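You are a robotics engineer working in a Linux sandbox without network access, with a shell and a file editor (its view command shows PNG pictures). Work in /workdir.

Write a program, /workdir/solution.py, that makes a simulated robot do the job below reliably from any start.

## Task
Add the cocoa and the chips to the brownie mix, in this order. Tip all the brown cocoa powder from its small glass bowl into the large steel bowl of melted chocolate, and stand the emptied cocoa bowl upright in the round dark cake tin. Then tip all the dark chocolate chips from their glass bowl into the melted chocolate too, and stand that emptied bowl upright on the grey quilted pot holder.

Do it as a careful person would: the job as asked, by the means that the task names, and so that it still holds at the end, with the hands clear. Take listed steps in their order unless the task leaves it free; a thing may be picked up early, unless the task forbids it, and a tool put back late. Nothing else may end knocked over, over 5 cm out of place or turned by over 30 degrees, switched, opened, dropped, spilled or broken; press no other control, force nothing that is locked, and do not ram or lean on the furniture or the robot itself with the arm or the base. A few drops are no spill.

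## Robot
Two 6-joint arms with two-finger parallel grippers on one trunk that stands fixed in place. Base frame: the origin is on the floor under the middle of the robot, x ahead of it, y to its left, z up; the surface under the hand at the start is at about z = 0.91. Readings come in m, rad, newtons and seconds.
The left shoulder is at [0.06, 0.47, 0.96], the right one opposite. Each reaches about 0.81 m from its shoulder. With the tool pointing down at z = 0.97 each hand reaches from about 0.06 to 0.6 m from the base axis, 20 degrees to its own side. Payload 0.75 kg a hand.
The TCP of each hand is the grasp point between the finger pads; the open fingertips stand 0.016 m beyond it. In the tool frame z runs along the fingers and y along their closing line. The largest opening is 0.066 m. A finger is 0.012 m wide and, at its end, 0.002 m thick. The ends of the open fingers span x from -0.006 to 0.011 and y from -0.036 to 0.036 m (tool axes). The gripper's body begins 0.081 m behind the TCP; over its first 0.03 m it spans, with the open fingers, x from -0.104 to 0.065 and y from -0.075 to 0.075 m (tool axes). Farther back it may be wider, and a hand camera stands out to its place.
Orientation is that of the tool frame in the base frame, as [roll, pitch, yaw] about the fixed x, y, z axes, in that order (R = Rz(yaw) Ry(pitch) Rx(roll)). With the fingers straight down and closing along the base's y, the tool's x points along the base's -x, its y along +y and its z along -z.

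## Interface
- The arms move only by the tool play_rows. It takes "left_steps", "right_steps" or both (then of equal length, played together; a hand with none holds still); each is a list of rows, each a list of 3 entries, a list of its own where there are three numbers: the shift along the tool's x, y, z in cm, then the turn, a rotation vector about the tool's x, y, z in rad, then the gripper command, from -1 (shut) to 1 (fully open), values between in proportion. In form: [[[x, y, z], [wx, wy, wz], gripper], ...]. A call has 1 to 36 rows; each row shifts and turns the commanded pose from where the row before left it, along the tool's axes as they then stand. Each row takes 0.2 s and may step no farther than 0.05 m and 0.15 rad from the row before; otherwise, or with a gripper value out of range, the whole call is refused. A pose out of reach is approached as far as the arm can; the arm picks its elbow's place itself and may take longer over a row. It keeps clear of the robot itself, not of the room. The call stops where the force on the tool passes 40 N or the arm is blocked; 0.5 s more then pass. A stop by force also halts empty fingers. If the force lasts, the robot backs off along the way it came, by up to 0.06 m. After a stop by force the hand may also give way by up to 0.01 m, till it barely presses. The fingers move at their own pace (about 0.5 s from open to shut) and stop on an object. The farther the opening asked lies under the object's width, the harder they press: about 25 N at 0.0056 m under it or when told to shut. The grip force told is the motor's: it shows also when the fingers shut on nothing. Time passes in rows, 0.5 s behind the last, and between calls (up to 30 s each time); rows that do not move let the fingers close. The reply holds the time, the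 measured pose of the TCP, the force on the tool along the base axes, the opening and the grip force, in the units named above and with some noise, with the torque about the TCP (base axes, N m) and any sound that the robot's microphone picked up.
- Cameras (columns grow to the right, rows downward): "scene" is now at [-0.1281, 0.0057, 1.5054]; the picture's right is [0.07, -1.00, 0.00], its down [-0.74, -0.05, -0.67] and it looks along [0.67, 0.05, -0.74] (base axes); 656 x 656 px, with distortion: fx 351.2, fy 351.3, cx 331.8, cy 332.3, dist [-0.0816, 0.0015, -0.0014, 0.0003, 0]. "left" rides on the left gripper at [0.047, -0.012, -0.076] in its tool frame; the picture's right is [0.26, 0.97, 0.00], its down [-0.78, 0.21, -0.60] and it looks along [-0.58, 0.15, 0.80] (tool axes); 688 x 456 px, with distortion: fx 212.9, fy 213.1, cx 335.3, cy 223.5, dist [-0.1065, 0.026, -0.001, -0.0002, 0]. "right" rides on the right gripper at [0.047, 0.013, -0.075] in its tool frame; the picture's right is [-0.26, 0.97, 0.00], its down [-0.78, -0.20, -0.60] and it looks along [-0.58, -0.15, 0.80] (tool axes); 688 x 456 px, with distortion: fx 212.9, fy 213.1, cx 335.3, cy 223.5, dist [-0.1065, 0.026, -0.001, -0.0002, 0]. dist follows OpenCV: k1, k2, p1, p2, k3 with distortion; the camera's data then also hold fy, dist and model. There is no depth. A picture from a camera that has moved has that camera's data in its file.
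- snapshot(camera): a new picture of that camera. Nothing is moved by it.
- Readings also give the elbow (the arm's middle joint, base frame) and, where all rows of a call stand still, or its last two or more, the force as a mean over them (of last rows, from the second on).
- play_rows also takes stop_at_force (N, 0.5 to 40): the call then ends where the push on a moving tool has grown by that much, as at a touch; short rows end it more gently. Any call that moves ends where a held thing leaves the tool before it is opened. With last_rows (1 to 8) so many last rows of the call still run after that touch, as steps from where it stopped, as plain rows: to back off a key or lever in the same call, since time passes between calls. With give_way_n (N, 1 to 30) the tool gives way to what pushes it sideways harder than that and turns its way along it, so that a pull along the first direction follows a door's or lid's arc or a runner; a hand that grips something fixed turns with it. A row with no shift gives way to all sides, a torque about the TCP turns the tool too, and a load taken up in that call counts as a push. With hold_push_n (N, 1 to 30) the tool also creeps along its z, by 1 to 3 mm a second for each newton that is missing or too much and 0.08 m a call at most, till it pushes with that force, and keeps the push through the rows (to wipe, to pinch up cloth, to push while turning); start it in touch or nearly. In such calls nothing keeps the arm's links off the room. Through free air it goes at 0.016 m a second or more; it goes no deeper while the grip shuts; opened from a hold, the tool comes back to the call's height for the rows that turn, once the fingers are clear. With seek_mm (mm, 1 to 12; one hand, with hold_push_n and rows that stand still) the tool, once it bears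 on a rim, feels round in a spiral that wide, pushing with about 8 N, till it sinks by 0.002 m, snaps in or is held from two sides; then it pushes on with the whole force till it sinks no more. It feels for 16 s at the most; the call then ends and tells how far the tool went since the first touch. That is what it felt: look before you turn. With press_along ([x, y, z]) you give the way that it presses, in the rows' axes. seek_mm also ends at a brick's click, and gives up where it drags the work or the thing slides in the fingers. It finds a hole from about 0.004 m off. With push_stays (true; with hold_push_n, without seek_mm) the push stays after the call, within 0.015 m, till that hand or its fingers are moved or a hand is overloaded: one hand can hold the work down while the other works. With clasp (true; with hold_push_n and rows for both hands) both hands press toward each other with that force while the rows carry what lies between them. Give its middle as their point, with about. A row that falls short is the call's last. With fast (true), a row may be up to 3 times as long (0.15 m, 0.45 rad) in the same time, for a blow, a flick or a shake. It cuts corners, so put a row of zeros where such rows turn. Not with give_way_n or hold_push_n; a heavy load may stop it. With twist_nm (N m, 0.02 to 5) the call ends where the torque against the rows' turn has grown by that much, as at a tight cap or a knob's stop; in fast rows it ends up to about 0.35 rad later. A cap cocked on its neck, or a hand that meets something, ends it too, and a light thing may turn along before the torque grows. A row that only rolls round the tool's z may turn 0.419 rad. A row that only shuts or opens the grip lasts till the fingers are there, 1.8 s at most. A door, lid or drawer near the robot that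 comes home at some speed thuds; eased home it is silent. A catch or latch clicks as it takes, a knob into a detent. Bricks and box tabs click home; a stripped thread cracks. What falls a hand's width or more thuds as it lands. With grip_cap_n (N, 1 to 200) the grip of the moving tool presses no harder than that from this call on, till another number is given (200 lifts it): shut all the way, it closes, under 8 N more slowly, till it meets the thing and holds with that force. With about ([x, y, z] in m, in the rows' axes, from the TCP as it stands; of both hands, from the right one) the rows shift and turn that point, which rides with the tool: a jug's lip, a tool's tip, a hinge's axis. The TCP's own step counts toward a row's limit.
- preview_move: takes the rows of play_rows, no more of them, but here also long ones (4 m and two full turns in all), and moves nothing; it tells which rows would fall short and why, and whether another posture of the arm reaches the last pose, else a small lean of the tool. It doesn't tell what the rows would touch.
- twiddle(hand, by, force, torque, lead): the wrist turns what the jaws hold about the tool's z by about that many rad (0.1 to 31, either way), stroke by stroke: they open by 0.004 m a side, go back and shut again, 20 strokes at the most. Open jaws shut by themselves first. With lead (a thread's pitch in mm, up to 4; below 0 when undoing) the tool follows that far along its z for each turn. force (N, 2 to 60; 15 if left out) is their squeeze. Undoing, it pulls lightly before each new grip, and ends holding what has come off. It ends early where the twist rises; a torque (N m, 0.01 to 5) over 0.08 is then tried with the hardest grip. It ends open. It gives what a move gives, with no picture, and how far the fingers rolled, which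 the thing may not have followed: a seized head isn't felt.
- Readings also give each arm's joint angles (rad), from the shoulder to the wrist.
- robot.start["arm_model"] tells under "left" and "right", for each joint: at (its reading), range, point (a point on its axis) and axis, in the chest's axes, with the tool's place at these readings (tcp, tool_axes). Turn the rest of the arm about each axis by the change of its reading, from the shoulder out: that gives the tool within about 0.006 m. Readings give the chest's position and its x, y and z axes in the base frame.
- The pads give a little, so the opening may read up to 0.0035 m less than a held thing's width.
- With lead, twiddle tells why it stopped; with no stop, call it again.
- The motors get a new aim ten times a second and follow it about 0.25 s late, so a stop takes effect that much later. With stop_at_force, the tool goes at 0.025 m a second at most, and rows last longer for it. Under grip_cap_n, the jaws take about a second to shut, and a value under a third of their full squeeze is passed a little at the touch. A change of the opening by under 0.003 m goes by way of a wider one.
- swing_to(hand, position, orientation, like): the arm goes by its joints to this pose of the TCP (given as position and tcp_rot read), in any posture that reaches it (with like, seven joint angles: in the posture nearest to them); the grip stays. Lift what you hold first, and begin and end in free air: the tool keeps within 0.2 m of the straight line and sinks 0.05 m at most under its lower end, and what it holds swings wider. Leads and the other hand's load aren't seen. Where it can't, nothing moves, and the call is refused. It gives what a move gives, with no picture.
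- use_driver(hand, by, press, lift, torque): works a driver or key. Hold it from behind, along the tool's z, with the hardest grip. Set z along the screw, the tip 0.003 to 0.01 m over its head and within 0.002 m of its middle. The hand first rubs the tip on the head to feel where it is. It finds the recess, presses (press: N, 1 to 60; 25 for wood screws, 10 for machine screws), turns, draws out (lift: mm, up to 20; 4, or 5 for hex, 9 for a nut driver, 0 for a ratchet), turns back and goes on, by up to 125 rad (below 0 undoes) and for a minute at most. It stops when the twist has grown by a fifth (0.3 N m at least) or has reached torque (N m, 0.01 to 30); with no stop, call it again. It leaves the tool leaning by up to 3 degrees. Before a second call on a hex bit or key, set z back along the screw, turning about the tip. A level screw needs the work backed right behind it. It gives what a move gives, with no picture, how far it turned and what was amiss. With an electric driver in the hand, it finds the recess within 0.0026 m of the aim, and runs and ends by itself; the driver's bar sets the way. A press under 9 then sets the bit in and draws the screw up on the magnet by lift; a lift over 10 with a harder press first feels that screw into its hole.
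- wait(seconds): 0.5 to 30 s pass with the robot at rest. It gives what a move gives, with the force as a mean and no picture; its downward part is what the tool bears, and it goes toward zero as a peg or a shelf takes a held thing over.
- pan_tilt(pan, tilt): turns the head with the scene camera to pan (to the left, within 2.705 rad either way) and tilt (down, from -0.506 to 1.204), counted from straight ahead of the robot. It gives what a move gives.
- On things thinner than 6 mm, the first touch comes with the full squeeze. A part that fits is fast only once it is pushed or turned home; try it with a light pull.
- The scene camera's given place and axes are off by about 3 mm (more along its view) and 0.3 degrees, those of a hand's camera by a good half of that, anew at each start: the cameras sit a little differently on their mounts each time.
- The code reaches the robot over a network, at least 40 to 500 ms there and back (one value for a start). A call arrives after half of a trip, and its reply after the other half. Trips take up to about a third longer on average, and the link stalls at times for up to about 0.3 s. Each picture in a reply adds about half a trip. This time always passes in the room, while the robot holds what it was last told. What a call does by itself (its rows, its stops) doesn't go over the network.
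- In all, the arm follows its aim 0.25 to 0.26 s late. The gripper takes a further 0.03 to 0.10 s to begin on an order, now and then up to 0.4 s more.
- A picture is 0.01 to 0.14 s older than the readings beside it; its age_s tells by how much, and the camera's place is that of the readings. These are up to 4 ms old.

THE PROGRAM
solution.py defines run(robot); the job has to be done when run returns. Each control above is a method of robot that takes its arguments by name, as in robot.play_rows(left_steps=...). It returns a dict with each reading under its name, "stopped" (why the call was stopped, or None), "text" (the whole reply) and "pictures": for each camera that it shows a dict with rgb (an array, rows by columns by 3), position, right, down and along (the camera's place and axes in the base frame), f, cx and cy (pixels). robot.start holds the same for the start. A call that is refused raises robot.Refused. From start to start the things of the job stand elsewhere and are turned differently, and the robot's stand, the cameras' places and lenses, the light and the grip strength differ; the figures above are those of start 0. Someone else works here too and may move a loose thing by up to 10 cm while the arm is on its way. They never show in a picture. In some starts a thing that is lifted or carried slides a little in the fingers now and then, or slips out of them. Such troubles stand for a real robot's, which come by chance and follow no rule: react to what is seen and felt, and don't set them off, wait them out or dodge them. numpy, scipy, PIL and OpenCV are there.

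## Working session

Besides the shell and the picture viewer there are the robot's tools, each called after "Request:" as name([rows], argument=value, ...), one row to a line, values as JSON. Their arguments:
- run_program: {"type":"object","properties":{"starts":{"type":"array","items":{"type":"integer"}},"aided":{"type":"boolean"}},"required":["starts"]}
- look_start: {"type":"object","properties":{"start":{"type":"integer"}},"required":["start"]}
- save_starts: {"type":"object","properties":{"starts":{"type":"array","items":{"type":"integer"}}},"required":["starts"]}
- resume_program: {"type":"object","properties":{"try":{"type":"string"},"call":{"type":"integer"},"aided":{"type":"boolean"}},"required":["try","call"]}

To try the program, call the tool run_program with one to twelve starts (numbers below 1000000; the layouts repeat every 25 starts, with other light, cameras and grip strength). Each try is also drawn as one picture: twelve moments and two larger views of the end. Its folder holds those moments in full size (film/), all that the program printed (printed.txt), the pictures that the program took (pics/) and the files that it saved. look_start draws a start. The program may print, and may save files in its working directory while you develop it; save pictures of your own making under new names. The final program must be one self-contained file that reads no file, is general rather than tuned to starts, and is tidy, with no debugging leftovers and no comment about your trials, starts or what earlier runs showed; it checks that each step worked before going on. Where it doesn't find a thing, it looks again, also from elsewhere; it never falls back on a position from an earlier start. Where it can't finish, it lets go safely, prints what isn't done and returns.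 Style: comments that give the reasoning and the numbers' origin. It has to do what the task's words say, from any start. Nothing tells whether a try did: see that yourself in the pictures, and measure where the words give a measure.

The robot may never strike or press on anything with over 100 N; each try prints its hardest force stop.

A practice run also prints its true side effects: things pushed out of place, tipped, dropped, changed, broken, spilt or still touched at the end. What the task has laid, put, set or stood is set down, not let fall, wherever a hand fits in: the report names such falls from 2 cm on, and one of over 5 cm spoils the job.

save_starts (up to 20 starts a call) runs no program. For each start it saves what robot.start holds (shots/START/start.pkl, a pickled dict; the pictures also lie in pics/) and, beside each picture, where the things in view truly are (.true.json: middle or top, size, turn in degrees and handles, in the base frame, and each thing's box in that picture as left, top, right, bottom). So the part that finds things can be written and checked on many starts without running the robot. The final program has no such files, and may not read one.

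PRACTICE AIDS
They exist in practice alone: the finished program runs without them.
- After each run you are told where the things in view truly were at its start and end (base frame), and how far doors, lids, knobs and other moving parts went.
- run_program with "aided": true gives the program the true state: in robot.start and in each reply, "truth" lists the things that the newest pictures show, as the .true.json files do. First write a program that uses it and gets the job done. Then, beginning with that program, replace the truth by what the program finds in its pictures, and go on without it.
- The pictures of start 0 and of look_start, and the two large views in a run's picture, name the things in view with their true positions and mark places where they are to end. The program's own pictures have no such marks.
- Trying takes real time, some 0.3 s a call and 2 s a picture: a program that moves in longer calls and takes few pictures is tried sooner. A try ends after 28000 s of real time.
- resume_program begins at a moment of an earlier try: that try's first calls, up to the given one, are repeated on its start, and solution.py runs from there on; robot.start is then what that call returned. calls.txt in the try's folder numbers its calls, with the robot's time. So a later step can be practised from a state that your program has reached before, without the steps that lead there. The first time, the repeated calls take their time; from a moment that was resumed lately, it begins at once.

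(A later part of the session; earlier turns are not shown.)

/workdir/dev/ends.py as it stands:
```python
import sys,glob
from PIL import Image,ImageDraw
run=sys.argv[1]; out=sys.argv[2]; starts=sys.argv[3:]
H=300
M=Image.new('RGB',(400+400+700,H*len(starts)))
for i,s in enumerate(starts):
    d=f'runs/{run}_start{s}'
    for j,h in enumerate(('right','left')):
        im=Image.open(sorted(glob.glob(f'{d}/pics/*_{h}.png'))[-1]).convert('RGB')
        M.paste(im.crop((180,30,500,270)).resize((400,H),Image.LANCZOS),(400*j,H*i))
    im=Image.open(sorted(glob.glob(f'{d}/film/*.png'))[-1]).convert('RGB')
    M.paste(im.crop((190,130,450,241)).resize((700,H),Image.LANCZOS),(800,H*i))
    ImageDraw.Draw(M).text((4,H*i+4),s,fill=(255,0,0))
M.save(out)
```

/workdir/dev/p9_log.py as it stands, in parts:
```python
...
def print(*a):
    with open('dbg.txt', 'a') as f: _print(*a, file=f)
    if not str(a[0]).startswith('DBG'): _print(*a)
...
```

Request:
run_program(starts=[45,48,74,82,84,86,87,89,90,92,93,94])

```text
start 45: the program ran to its end; ended at 121 s after 57 calls; force stops 0; side effects: none; picture: runs/033_start45/film.png
truly, at the start (base frame, m): small glass bowl of cocoa middle [0.343, -0.363, 0.938], turned -36.0 degrees; large steel mixing bowl middle [0.49, -0.05, 0.963], turned -90.0 degrees; cake tin top [0.58, -0.31, 0.914], turned -90.0 degrees; glass bowl of chocolate chips middle [0.362, 0.285, 0.943], turned 11.0 degrees; pot holder middle [0.58, 0.22, 0.916], turned -90.0 degrees; cake tin middle [0.58, -0.31, 0.947], turned -90.0 degrees; kitchen scale tare button middle [0.594, 0.695, 0.929], slid to -0.0 (shut 0.0, open 0.002); top left bench unit drawer middle [0.517, 0.565, 0.779], slid to 0.0 (shut 0.0, open 0.475)
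truly, at the end (base frame, m): small glass bowl of cocoa middle [0.602, -0.309, 0.942], turned -67.0 degrees; large steel mixing bowl middle [0.49, -0.05, 0.963], turned -90.0 degrees; cake tin top [0.58, -0.31, 0.914], turned -90.0 degrees; glass bowl of chocolate chips middle [0.577, 0.245, 0.953], turned 45.0 degrees; pot holder middle [0.58, 0.22, 0.916], turned -90.0 degrees; cake tin middle [0.58, -0.31, 0.947], turned -90.0 degrees; kitchen scale tare button middle [0.594, 0.695, 0.929], slid to -0.0 (shut 0.0, open 0.002); top left bench unit drawer middle [0.517, 0.565, 0.779], slid to 0.0 (shut 0.0, open 0.475)
truly, parts that move: kitchen scale tare button slides from 0 (shut) to 2 (open) mm: -0 at the start, -0 to -0 on the way, -0 at the end; top left bench unit drawer slides from 0 (shut) to 475 (open) mm: 0 at the start, 0 to 0 on the way, 0 at the end; top right bench unit drawer slides from 0 (shut) to 475 (open) mm: 0 at the start, 0 to 0 on the way, 0 at the end; second left bench unit drawer slides from 0 (shut) to 475 (open) mm: 0 at the start, 0 to 0 on the way, 0 at the end

start 48: the program ran to its end; ended at 121 s after 57 calls; force stops 0; side effects: none; picture: runs/033_start48/film.png
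truly, at the start (base frame, m): small glass bowl of cocoa middle [0.378, -0.4, 0.938], turned -75.0 degrees; large steel mixing bowl middle [0.49, -0.05, 0.963], turned -90.0 degrees; cake tin top [0.58, -0.31, 0.914], turned -90.0 degrees; glass bowl of chocolate chips middle [0.37, 0.315, 0.943], turned 64.0 degrees; pot holder middle [0.58, 0.22, 0.916], turned -90.0 degrees; cake tin middle [0.58, -0.31, 0.947], turned -90.0 degrees; kitchen scale tare button middle [0.594, 0.695, 0.929], slid to -0.0 (shut 0.0, open 0.002); top left bench unit drawer middle [0.517, 0.565, 0.779], slid to 0.0 (shut 0.0, open 0.475)
truly, at the end (base frame, m): small glass bowl of cocoa middle [0.598, -0.304, 0.942], turned -112.0 degrees; large steel mixing bowl middle [0.49, -0.05, 0.963], turned -90.0 degrees; cake tin top [0.58, -0.31, 0.914], turned -90.0 degrees; glass bowl of chocolate chips middle [0.561, 0.234, 0.953], turned 87.0 degrees; pot holder middle [0.58, 0.22, 0.916], turned -90.0 degrees; cake tin middle [0.58, -0.31, 0.947], turned -90.0 degrees; top left bench unit drawer middle [0.517, 0.565, 0.779], slid to 0.0 (shut 0.0, open 0.475); large glass bowl of sugar middle [0.705, 0.47, 0.963], turned -90.0 degrees
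truly, parts that move: kitchen scale tare button slides from 0 (shut) to 2 (open) mm: -0 at the start, -0 to -0 on the way, -0 at the end; top left bench unit drawer slides from 0 (shut) to 475 (open) mm: 0 at the start, 0 to 0 on the way, 0 at the end; top right bench unit drawer slides from 0 (shut) to 475 (open) mm: 0 at the start, 0 to 0 on the way, 0 at the end; second right bench unit drawer slides from 0 (shut) to 475 (open) mm: 0 at the start, 0 to 0 on the way, 0 at the end; second left bench unit drawer slides from 0 (shut) to 475 (open) mm: 0 at the start, 0 to 0 on the way, 0 at the end

start 74: the program ran to its end; ended at 125 s after 57 calls; force stops 0; side effects: none; picture: runs/033_start74/film.png
truly, at the start (base frame, m): small glass bowl of cocoa middle [0.394, -0.281, 0.938], turned 11.0 degrees; large steel mixing bowl middle [0.49, -0.05, 0.963], turned -90.0 degrees; cake tin top [0.58, -0.31, 0.914], turned -90.0 degrees; glass bowl of chocolate chips middle [0.36, 0.263, 0.943], turned -1.0 degrees; pot holder middle [0.551, 0.22, 0.916], turned -87.0 degrees; cake tin middle [0.58, -0.31, 0.947], turned -90.0 degrees; kitchen scale tare button middle [0.594, 0.695, 0.929], slid to -0.0 (shut 0.0, open 0.002); top left bench unit drawer middle [0.517, 0.565, 0.779], slid to 0.0 (shut 0.0, open 0.475)
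truly, at the end (base frame, m): small glass bowl of cocoa middle [0.599, -0.315, 0.942], turned -31.0 degrees; large steel mixing bowl middle [0.49, -0.05, 0.963], turned -90.0 degrees; cake tin top [0.58, -0.31, 0.914], turned -90.0 degrees; glass bowl of chocolate chips middle [0.542, 0.236, 0.953], turned 18.0 degrees; pot holder middle [0.551, 0.22, 0.916], turned -87.0 degrees; cake tin middle [0.58, -0.31, 0.947], turned -90.0 degrees; top left bench unit drawer middle [0.517, 0.565, 0.779], slid to 0.0 (shut 0.0, open 0.475); large glass bowl of sugar middle [0.705, 0.47, 0.963], turned -90.0 degrees
truly, parts that move: kitchen scale tare button slides from 0 (shut) to 2 (open) mm: -0 at the start, -0 to -0 on the way, -0 at the end; top left bench unit drawer slides from 0 (shut) to 475 (open) mm: 0 at the start, 0 to 0 on the way, 0 at the end; top right bench unit drawer slides from 0 (shut) to 475 (open) mm: 0 at the start, 0 to 0 on the way, 0 at the end

start 82: the program ran to its end; ended at 125 s after 59 calls; force stops 0; side effects: none; picture: runs/033_start82/film.png
truly, at the start (base frame, m): small glass bowl of cocoa middle [0.431, -0.266, 0.938], turned -23.0 degrees; large steel mixing bowl middle [0.54, 0.0, 0.963], turned -90.0 degrees; cake tin top [0.63, -0.26, 0.914], turned -90.0 degrees; glass bowl of chocolate chips middle [0.397, 0.331, 0.943], turned -71.0 degrees; pot holder middle [0.66, 0.266, 0.916], turned 85.0 degrees
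truly, at the end (base frame, m): small glass bowl of cocoa middle [0.636, -0.263, 0.942], turned -45.0 degrees; large steel mixing bowl middle [0.54, 0.0, 0.963], turned -90.0 degrees; glass bowl of chocolate chips middle [0.674, 0.269, 0.953], turned -39.0 degrees; pot holder middle [0.66, 0.266, 0.916], turned 85.0 degrees
truly, parts that move: top right bench unit drawer slides from 0 (shut) to 475 (open) mm: 0 at the start, 0 to 0 on the way, 0 at the end; top left bench unit drawer slides from 0 (shut) to 475 (open) mm: 0 at the start, 0 to 0 on the way, 0 at the end; second left bench unit drawer slides from 0 (shut) to 475 (open) mm: 0 at the start, 0 to 0 on the way, 0 at the end

start 84: the program ran to its end; ended at 128 s after 57 calls; force stops 0; side effects: none; picture: runs/033_start84/film.png
truly, at the start (base frame, m): small glass bowl of cocoa middle [0.375, -0.318, 0.938], turned 20.0 degrees; large steel mixing bowl middle [0.49, -0.05, 0.963], turned -90.0 degrees; cake tin top [0.58, -0.31, 0.914], turned -90.0 degrees; glass bowl of chocolate chips middle [0.361, 0.262, 0.943], turned 6.0 degrees; pot holder middle [0.58, 0.22, 0.916], turned -90.0 degrees; cake tin middle [0.58, -0.31, 0.947], turned -90.0 degrees; kitchen scale tare button middle [0.594, 0.695, 0.929], slid to -0.0 (shut 0.0, open 0.002); top left bench unit drawer middle [0.517, 0.565, 0.779], slid to 0.0 (shut 0.0, open 0.475)
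truly, at the end (base frame, m): small glass bowl of cocoa middle [0.599, -0.298, 0.942], turned -13.0 degrees; large steel mixing bowl middle [0.49, -0.05, 0.963], turned -90.0 degrees; cake tin top [0.58, -0.31, 0.914], turned -90.0 degrees; glass bowl of chocolate chips middle [0.552, 0.217, 0.953], turned 25.0 degrees; pot holder middle [0.58, 0.22, 0.916], turned -90.0 degrees; cake tin middle [0.58, -0.31, 0.947], turned -90.0 degrees; kitchen scale tare button middle [0.594, 0.695, 0.929], slid to -0.0 (shut 0.0, open 0.002); top left bench unit drawer middle [0.517, 0.565, 0.779], slid to 0.0 (shut 0.0, open 0.475)
truly, parts that move: kitchen scale tare button slides from 0 (shut) to 2 (open) mm: -0 at the start, -0 to -0 on the way, -0 at the end; top left bench unit drawer slides from 0 (shut) to 475 (open) mm: 0 at the start, 0 to 0 on the way, 0 at the end; top right bench unit drawer slides from 0 (shut) to 475 (open) mm: 0 at the start, 0 to 0 on the way, 0 at the end

start 86: the program ran to its end; ended at 127 s after 59 calls; force stops 0; side effects: none; picture: runs/033_start86/film.png
truly, at the start (base frame, m): small glass bowl of cocoa middle [0.355, -0.358, 0.938], turned -104.0 degrees; large steel mixing bowl middle [0.49, -0.05, 0.963], turned -90.0 degrees; cake tin top [0.58, -0.31, 0.914], turned -90.0 degrees; glass bowl of chocolate chips middle [0.366, 0.276, 0.943], turned -8.0 degrees; pot holder middle [0.58, 0.22, 0.916], turned -90.0 degrees; cake tin middle [0.58, -0.31, 0.947], turned -90.0 degrees; kitchen scale tare button middle [0.594, 0.695, 0.929], slid to -0.0 (shut 0.0, open 0.002); top left bench unit drawer middle [0.517, 0.565, 0.779], slid to 0.0 (shut 0.0, open 0.475)
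truly, at the end (base frame, m): small glass bowl of cocoa middle [0.599, -0.301, 0.943], turned -139.0 degrees; large steel mixing bowl middle [0.49, -0.05, 0.963], turned -90.0 degrees; cake tin top [0.58, -0.31, 0.914], turned -90.0 degrees; glass bowl of chocolate chips middle [0.569, 0.228, 0.953], turned 12.0 degrees; pot holder middle [0.58, 0.219, 0.916], turned -90.0 degrees; cake tin middle [0.58, -0.31, 0.947], turned -90.0 degrees; top left bench unit drawer middle [0.517, 0.565, 0.779], slid to 0.0 (shut 0.0, open 0.475); large glass bowl of sugar middle [0.705, 0.47, 0.963], turned -90.0 degrees
truly, parts that move: kitchen scale tare button slides from 0 (shut) to 2 (open) mm: -0 at the start, -0 to -0 on the way, -0 at the end; top left bench unit drawer slides from 0 (shut) to 475 (open) mm: 0 at the start, 0 to 0 on the way, 0 at the end; top right bench unit drawer slides from 0 (shut) to 475 (open) mm: 0 at the start, 0 to 0 on the way, 0 at the end; second left bench unit drawer slides from 0 (shut) to 475 (open) mm: 0 at the start, 0 to 0 on the way, 0 at the end

start 87: the program ran to its end; ended at 134 s after 57 calls; force stops 0; side effects: none; picture: runs/033_start87/film.png
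truly, at the start (base frame, m): small glass bowl of cocoa middle [0.337, -0.32, 0.938], turned -117.0 degrees; large steel mixing bowl middle [0.49, -0.05, 0.963], turned -90.0 degrees; cake tin top [0.567, -0.32, 0.914], turned 2.0 degrees; glass bowl of chocolate chips middle [0.392, 0.289, 0.943], turned -177.0 degrees; pot holder middle [0.58, 0.22, 0.916], turned -90.0 degrees; cake tin middle [0.567, -0.32, 0.947], turned 2.0 degrees; kitchen scale tare button middle [0.594, 0.695, 0.929], slid to -0.0 (shut 0.0, open 0.002); top left bench unit drawer middle [0.517, 0.565, 0.779], slid to 0.0 (shut 0.0, open 0.475)
truly, at the end (base frame, m): small glass bowl of cocoa middle [0.579, -0.317, 0.942], turned -151.0 degrees; large steel mixing bowl middle [0.49, -0.05, 0.963], turned -90.0 degrees; glass bowl of chocolate chips middle [0.562, 0.242, 0.953], turned -148.0 degrees; pot holder middle [0.58, 0.22, 0.916], turned -90.0 degrees; cake tin middle [0.567, -0.32, 0.947], turned 1.0 degrees; kitchen scale tare button middle [0.594, 0.695, 0.929], slid to -0.0 (shut 0.0, open 0.002); top left bench unit drawer middle [0.517, 0.565, 0.779], slid to 0.0 (shut 0.0, open 0.475)
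truly, parts that move: kitchen scale tare button slides from 0 (shut) to 2 (open) mm: -0 at the start, -0 to -0 on the way, -0 at the end; top left bench unit drawer slides from 0 (shut) to 475 (open) mm: 0 at the start, 0 to 0 on the way, 0 at the end; top right bench unit drawer slides from 0 (shut) to 475 (open) mm: 0 at the start, 0 to 0 on the way, 0 at the end; second left bench unit drawer slides from 0 (shut) to 475 (open) mm: 0 at the start, 0 to 0 on the way, 0 at the end

start 89: the program ran to its end; ended at 124 s after 57 calls; force stops 0; side effects: none; picture: runs/033_start89/film.png
truly, at the start (base frame, m): small glass bowl of cocoa middle [0.343, -0.319, 0.938], turned 3.0 degrees; large steel mixing bowl middle [0.49, -0.05, 0.963], turned -90.0 degrees; cake tin top [0.58, -0.31, 0.914], turned -90.0 degrees; glass bowl of chocolate chips middle [0.367, 0.212, 0.943], turned 116.0 degrees; pot holder middle [0.58, 0.22, 0.916], turned -90.0 degrees; cake tin middle [0.58, -0.31, 0.947], turned -90.0 degrees; kitchen scale tare button middle [0.594, 0.695, 0.929], slid to -0.0 (shut 0.0, open 0.002); top left bench unit drawer middle [0.517, 0.565, 0.779], slid to 0.0 (shut 0.0, open 0.475)
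truly, at the end (base frame, m): small glass bowl of cocoa middle [0.599, -0.326, 0.942], turned -43.0 degrees; large steel mixing bowl middle [0.49, -0.05, 0.963], turned -90.0 degrees; cake tin top [0.58, -0.31, 0.914], turned -90.0 degrees; glass bowl of chocolate chips middle [0.563, 0.226, 0.953], turned 138.0 degrees; pot holder middle [0.58, 0.22, 0.916], turned -90.0 degrees; cake tin middle [0.58, -0.31, 0.947], turned -90.0 degrees; kitchen scale tare button middle [0.594, 0.695, 0.929], slid to -0.0 (shut 0.0, open 0.002); top left bench unit drawer middle [0.517, 0.565, 0.779], slid to 0.0 (shut 0.0, open 0.475)
truly, parts that move: kitchen scale tare button slides from 0 (shut) to 2 (open) mm: -0 at the start, -0 to -0 on the way, -0 at the end; top left bench unit drawer slides from 0 (shut) to 475 (open) mm: 0 at the start, 0 to 0 on the way, 0 at the end; top right bench unit drawer slides from 0 (shut) to 475 (open) mm: 0 at the start, 0 to 0 on the way, 0 at the end

start 90: the program ran to its end; ended at 135 s after 57 calls; force stops 0; side effects: none; picture: runs/033_start90/film.png
truly, at the start (base frame, m): small glass bowl of cocoa middle [0.315, -0.292, 0.938], turned 102.0 degrees; large steel mixing bowl middle [0.44, 0.0, 0.963], turned -90.0 degrees; cake tin top [0.53, -0.26, 0.914], turned -90.0 degrees; glass bowl of chocolate chips middle [0.323, 0.297, 0.943], turned -145.0 degrees; pot holder middle [0.552, 0.27, 0.916], turned -99.0 degrees; cake tin middle [0.53, -0.26, 0.947], turned -90.0 degrees; large glass bowl of sugar middle [0.655, 0.52, 0.963], turned -90.0 degrees; kitchen scale tare button middle [0.544, 0.745, 0.929], slid to -0.0 (shut 0.0, open 0.002); top left bench unit drawer middle [0.467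, 0.615, 0.779], slid to 0.0 (shut 0.0, open 0.475); top right bench unit drawer middle [0.467, -0.615, 0.779], slid to 0.0 (shut 0.0, open 0.475)
truly, at the end (base frame, m): small glass bowl of cocoa middle [0.541, -0.249, 0.942], turned 81.0 degrees; large steel mixing bowl middle [0.44, 0.0, 0.963], turned -90.0 degrees; glass bowl of chocolate chips middle [0.529, 0.277, 0.953], turned -126.0 degrees; pot holder middle [0.552, 0.27, 0.916], turned -99.0 degrees; cake tin middle [0.53, -0.26, 0.947], turned -90.0 degrees; large glass bowl of sugar middle [0.655, 0.52, 0.963], turned -90.0 degrees; kitchen scale tare button middle [0.544, 0.745, 0.929], slid to -0.0 (shut 0.0, open 0.002); top left bench unit drawer middle [0.467, 0.615, 0.779], slid to 0.0 (shut 0.0, open 0.475); top right bench unit drawer middle [0.467, -0.615, 0.779], slid to 0.0 (shut 0.0, open 0.475)
truly, parts that move: kitchen scale tare button slides from 0 (shut) to 2 (open) mm: -0 at the start, -0 to -0 on the way, -0 at the end; top left bench unit drawer slides from 0 (shut) to 475 (open) mm: 0 at the start, 0 to 0 on the way, 0 at the end; top right bench unit drawer slides from 0 (shut) to 475 (open) mm: 0 at the start, 0 to 0 on the way, 0 at the end

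start 92: the program ran to its end; ended at 135 s after 57 calls; force stops 0; side effects: none; picture: runs/033_start92/film.png
truly, at the start (base frame, m): small glass bowl of cocoa middle [0.346, -0.233, 0.938], turned 3.0 degrees; large steel mixing bowl middle [0.49, 0.0, 0.963], turned -90.0 degrees; cake tin top [0.58, -0.26, 0.914], turned -90.0 degrees; glass bowl of chocolate chips middle [0.358, 0.327, 0.943], turned -41.0 degrees; pot holder middle [0.58, 0.27, 0.916], turned -90.0 degrees; cake tin middle [0.58, -0.26, 0.947], turned -90.0 degrees
truly, at the end (base frame, m): small glass bowl of cocoa middle [0.601, -0.247, 0.942], turned -22.0 degrees; large steel mixing bowl middle [0.49, 0.0, 0.963], turned -90.0 degrees; cake tin top [0.58, -0.26, 0.914], turned -90.0 degrees; glass bowl of chocolate chips middle [0.569, 0.294, 0.953], turned -6.0 degrees; pot holder middle [0.58, 0.27, 0.916], turned -90.0 degrees; cake tin middle [0.58, -0.26, 0.947], turned -90.0 degrees
truly, parts that move: top right bench unit drawer slides from 0 (shut) to 475 (open) mm: 0 at the start, 0 to 0 on the way, 0 at the end; right bench cupboard door turns from 0 (shut) to 108 (open) degrees: 0 at the start, 0 to 0 on the way, 0 at the end; top left bench unit drawer slides from 0 (shut) to 475 (open) mm: 0 at the start, 0 to 0 on the way, 0 at the end; second left bench unit drawer slides from 0 (shut) to 475 (open) mm: 0 at the start, 0 to 0 on the way, 0 at the end

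start 93: the program ran to its end; ended at 125 s after 57 calls; force stops 0; side effects: none; picture: runs/033_start93/film.png
truly, at the start (base frame, m): small glass bowl of cocoa middle [0.374, -0.333, 0.938], turned -5.0 degrees; large steel mixing bowl middle [0.508, 0.006, 0.963], turned -177.0 degrees; cake tin top [0.572, -0.275, 0.914], turned -1.0 degrees; glass bowl of chocolate chips middle [0.337, 0.322, 0.943], turned -87.0 degrees; pot holder middle [0.58, 0.27, 0.916], turned -90.0 degrees; cake tin middle [0.572, -0.275, 0.947], turned -1.0 degrees
truly, at the end (base frame, m): small glass bowl of cocoa middle [0.574, -0.266, 0.942], turned -27.0 degrees; large steel mixing bowl middle [0.508, 0.006, 0.963], turned -177.0 degrees; glass bowl of chocolate chips middle [0.565, 0.314, 0.952], turned -44.0 degrees; pot holder middle [0.58, 0.27, 0.916], turned -90.0 degrees; cake tin middle [0.572, -0.275, 0.947], turned -1.0 degrees
truly, parts that move: top right bench unit drawer slides from 0 (shut) to 475 (open) mm: 0 at the start, 0 to 0 on the way, 0 at the end; second right bench unit drawer slides from 0 (shut) to 475 (open) mm: 0 at the start, 0 to 0 on the way, 0 at the end; top left bench unit drawer slides from 0 (shut) to 475 (open) mm: 0 at the start, 0 to 0 on the way, 0 at the end; second left bench unit drawer slides from 0 (shut) to 475 (open) mm: 0 at the start, 0 to 0 on the way, 0 at the end

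start 94: the program ran to its end; ended at 122 s after 57 calls; force stops 0; side effects: none; picture: runs/033_start94/film.png
truly, at the start (base frame, m): small glass bowl of cocoa middle [0.382, -0.295, 0.938], turned 109.0 degrees; large steel mixing bowl middle [0.54, 0.0, 0.963], turned -90.0 degrees; cake tin top [0.63, -0.26, 0.914], turned -90.0 degrees; glass bowl of chocolate chips middle [0.404, 0.293, 0.943], turned 49.0 degrees; pot holder middle [0.63, 0.27, 0.916], turned -90.0 degrees
truly, at the end (base frame, m): small glass bowl of cocoa middle [0.637, -0.266, 0.942], turned 72.0 degrees; large steel mixing bowl middle [0.54, 0.0, 0.963], turned -90.0 degrees; cake tin top [0.63, -0.26, 0.914], turned -90.0 degrees; glass bowl of chocolate chips middle [0.612, 0.279, 0.953], turned 85.0 degrees; pot holder middle [0.63, 0.27, 0.916], turned -90.0 degrees
truly, parts that move: top right bench unit drawer slides from 0 (shut) to 475 (open) mm: 0 at the start, 0 to 0 on the way, 0 at the end; top left bench unit drawer slides from 0 (shut) to 475 (open) mm: 0 at the start, 0 to 0 on the way, 0 at the end
```

```bash
cd /workdir; cmp solution.py dev/final_v1.txt && echo same; python dev/ends.py 033 view/e4.png 45 48 74 82 84 86; python dev/ends.py 033 view/e5.png 87 89 90 92 93 94; cat runs/033_*/printed.txt | wc -c
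```

```text
same
0
```

View /workdir/view/e4.png

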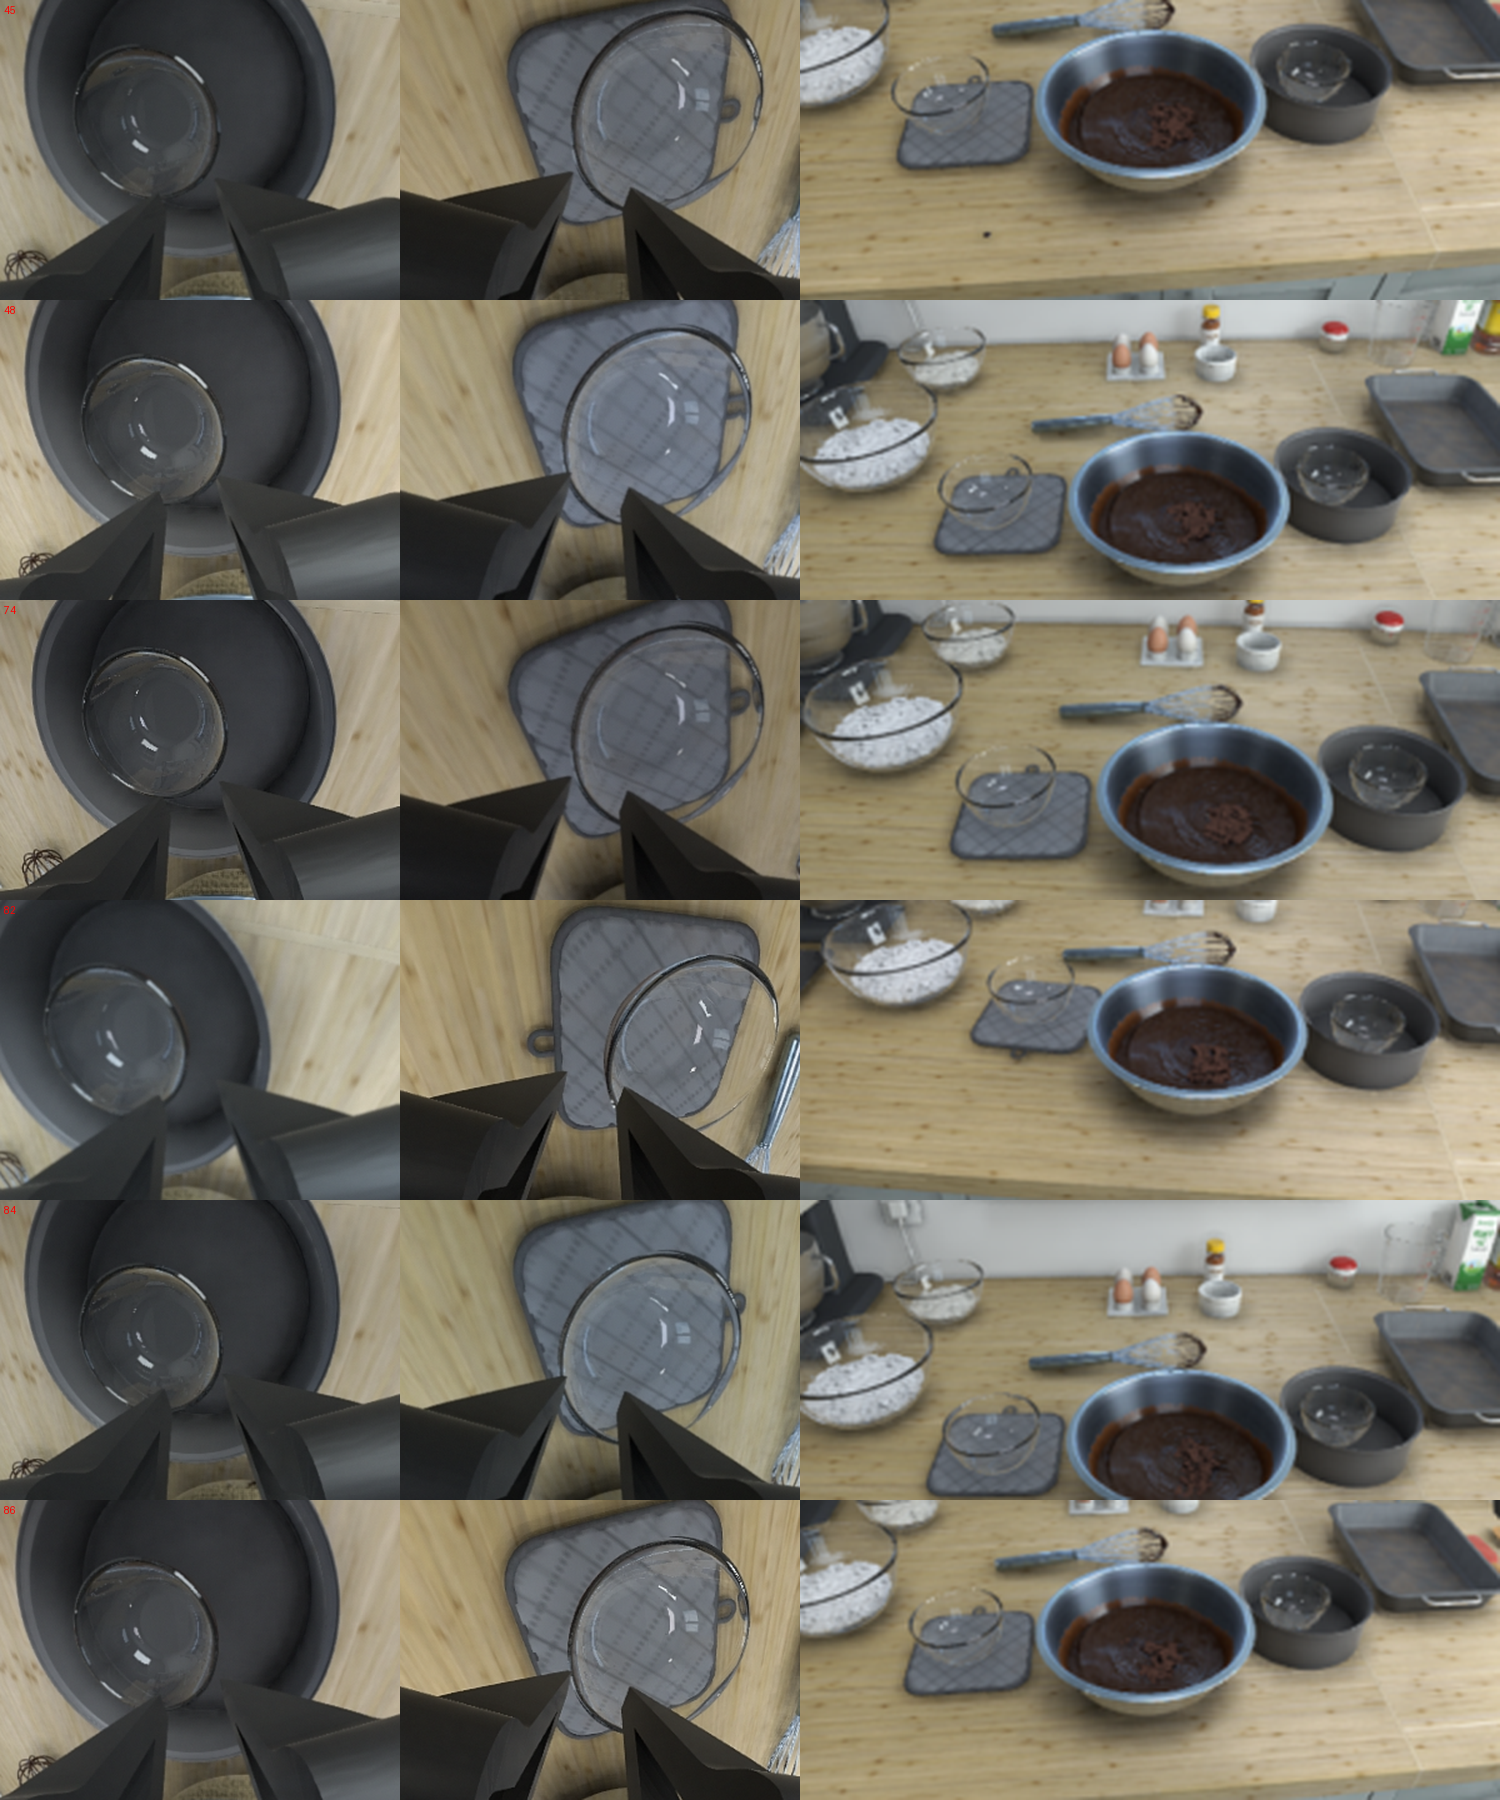

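View /workdir/view/e5.png

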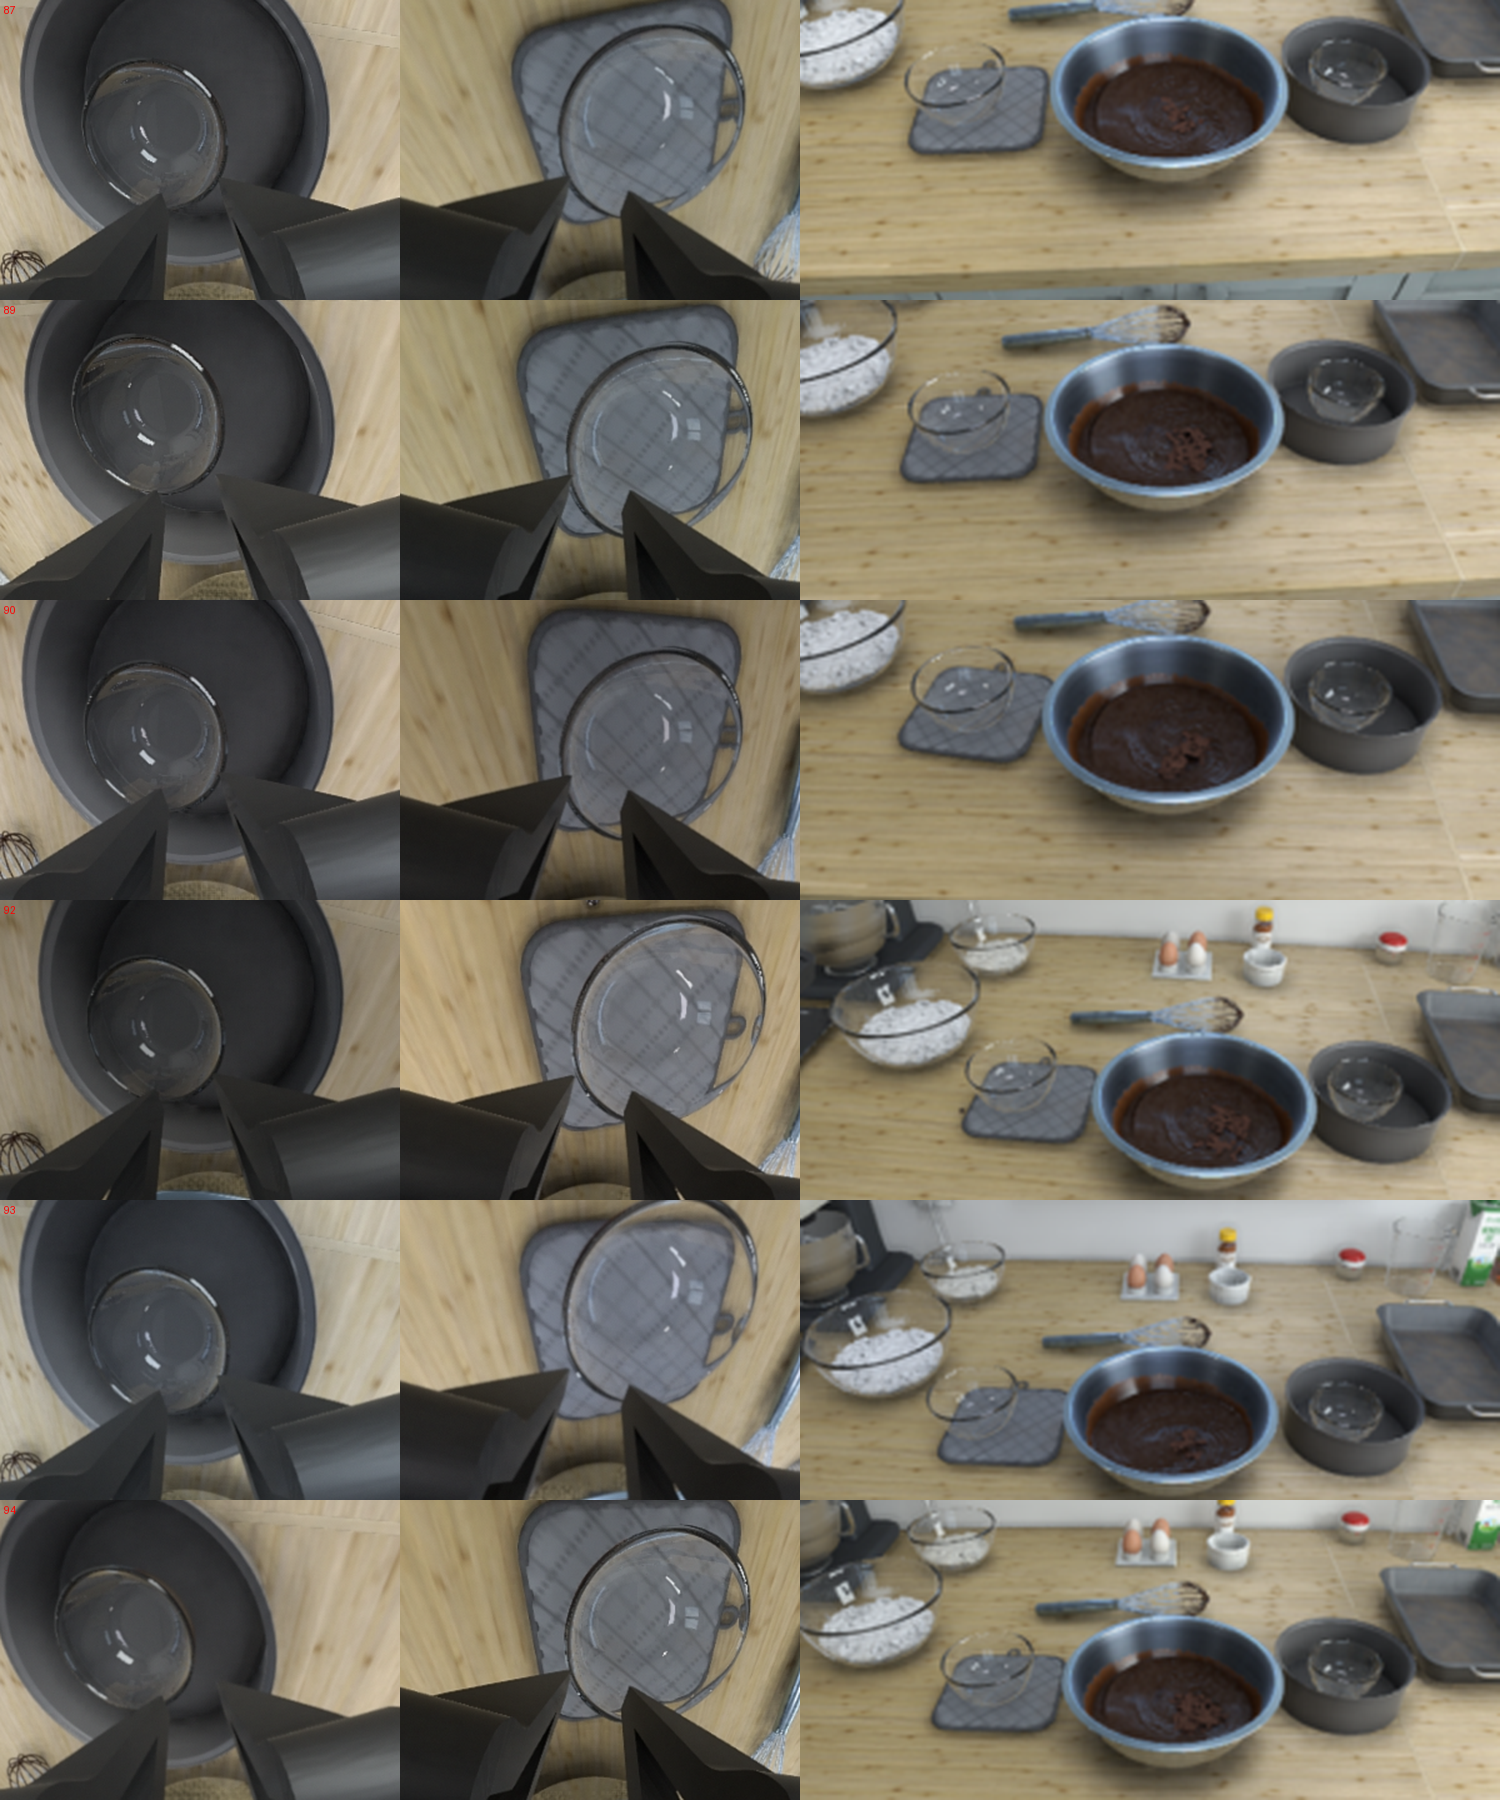

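```bash
cd /workdir; python - <<'E'
from PIL import Image,ImageDraw
import glob
for s,out in ((45,'f1'),(92,'f2')):
    fs=sorted(f for f in glob.glob(f'runs/033_start{s}/pics/*.png'))
    fs=fs[-7:]; print(fs)
    M=Image.new('RGB',(688*2,456*4))
    for i,f in enumerate(fs):
        im=Image.open(f).convert('RGB')
        if 'scene' in f: im=im.crop((60,170,404,398)).resize((688,456),Image.LANCZOS)
        M.paste(im,(688*(i%2),456*(i//2))); ImageDraw.Draw(M).text((688*(i%2)+4,456*(i//2)+4),f[-14:],fill=(255,0,0))
    M.save(f'view/{out}.png')
E
```

```text
['runs/033_start45/pics/040_scene.png', 'runs/033_start45/pics/042_left.png', 'runs/033_start45/pics/045_left.png', 'runs/033_start45/pics/050_left.png', 'runs/033_start45/pics/053_scene.png', 'runs/033_start45/pics/065_left.png', 'runs/033_start45/pics/073_left.png']
['runs/033_start92/pics/040_scene.png', 'runs/033_start92/pics/042_left.png', 'runs/033_start92/pics/045_left.png', 'runs/033_start92/pics/050_left.png', 'runs/033_start92/pics/053_scene.png', 'runs/033_start92/pics/065_left.png', 'runs/033_start92/pics/073_left.png']
```

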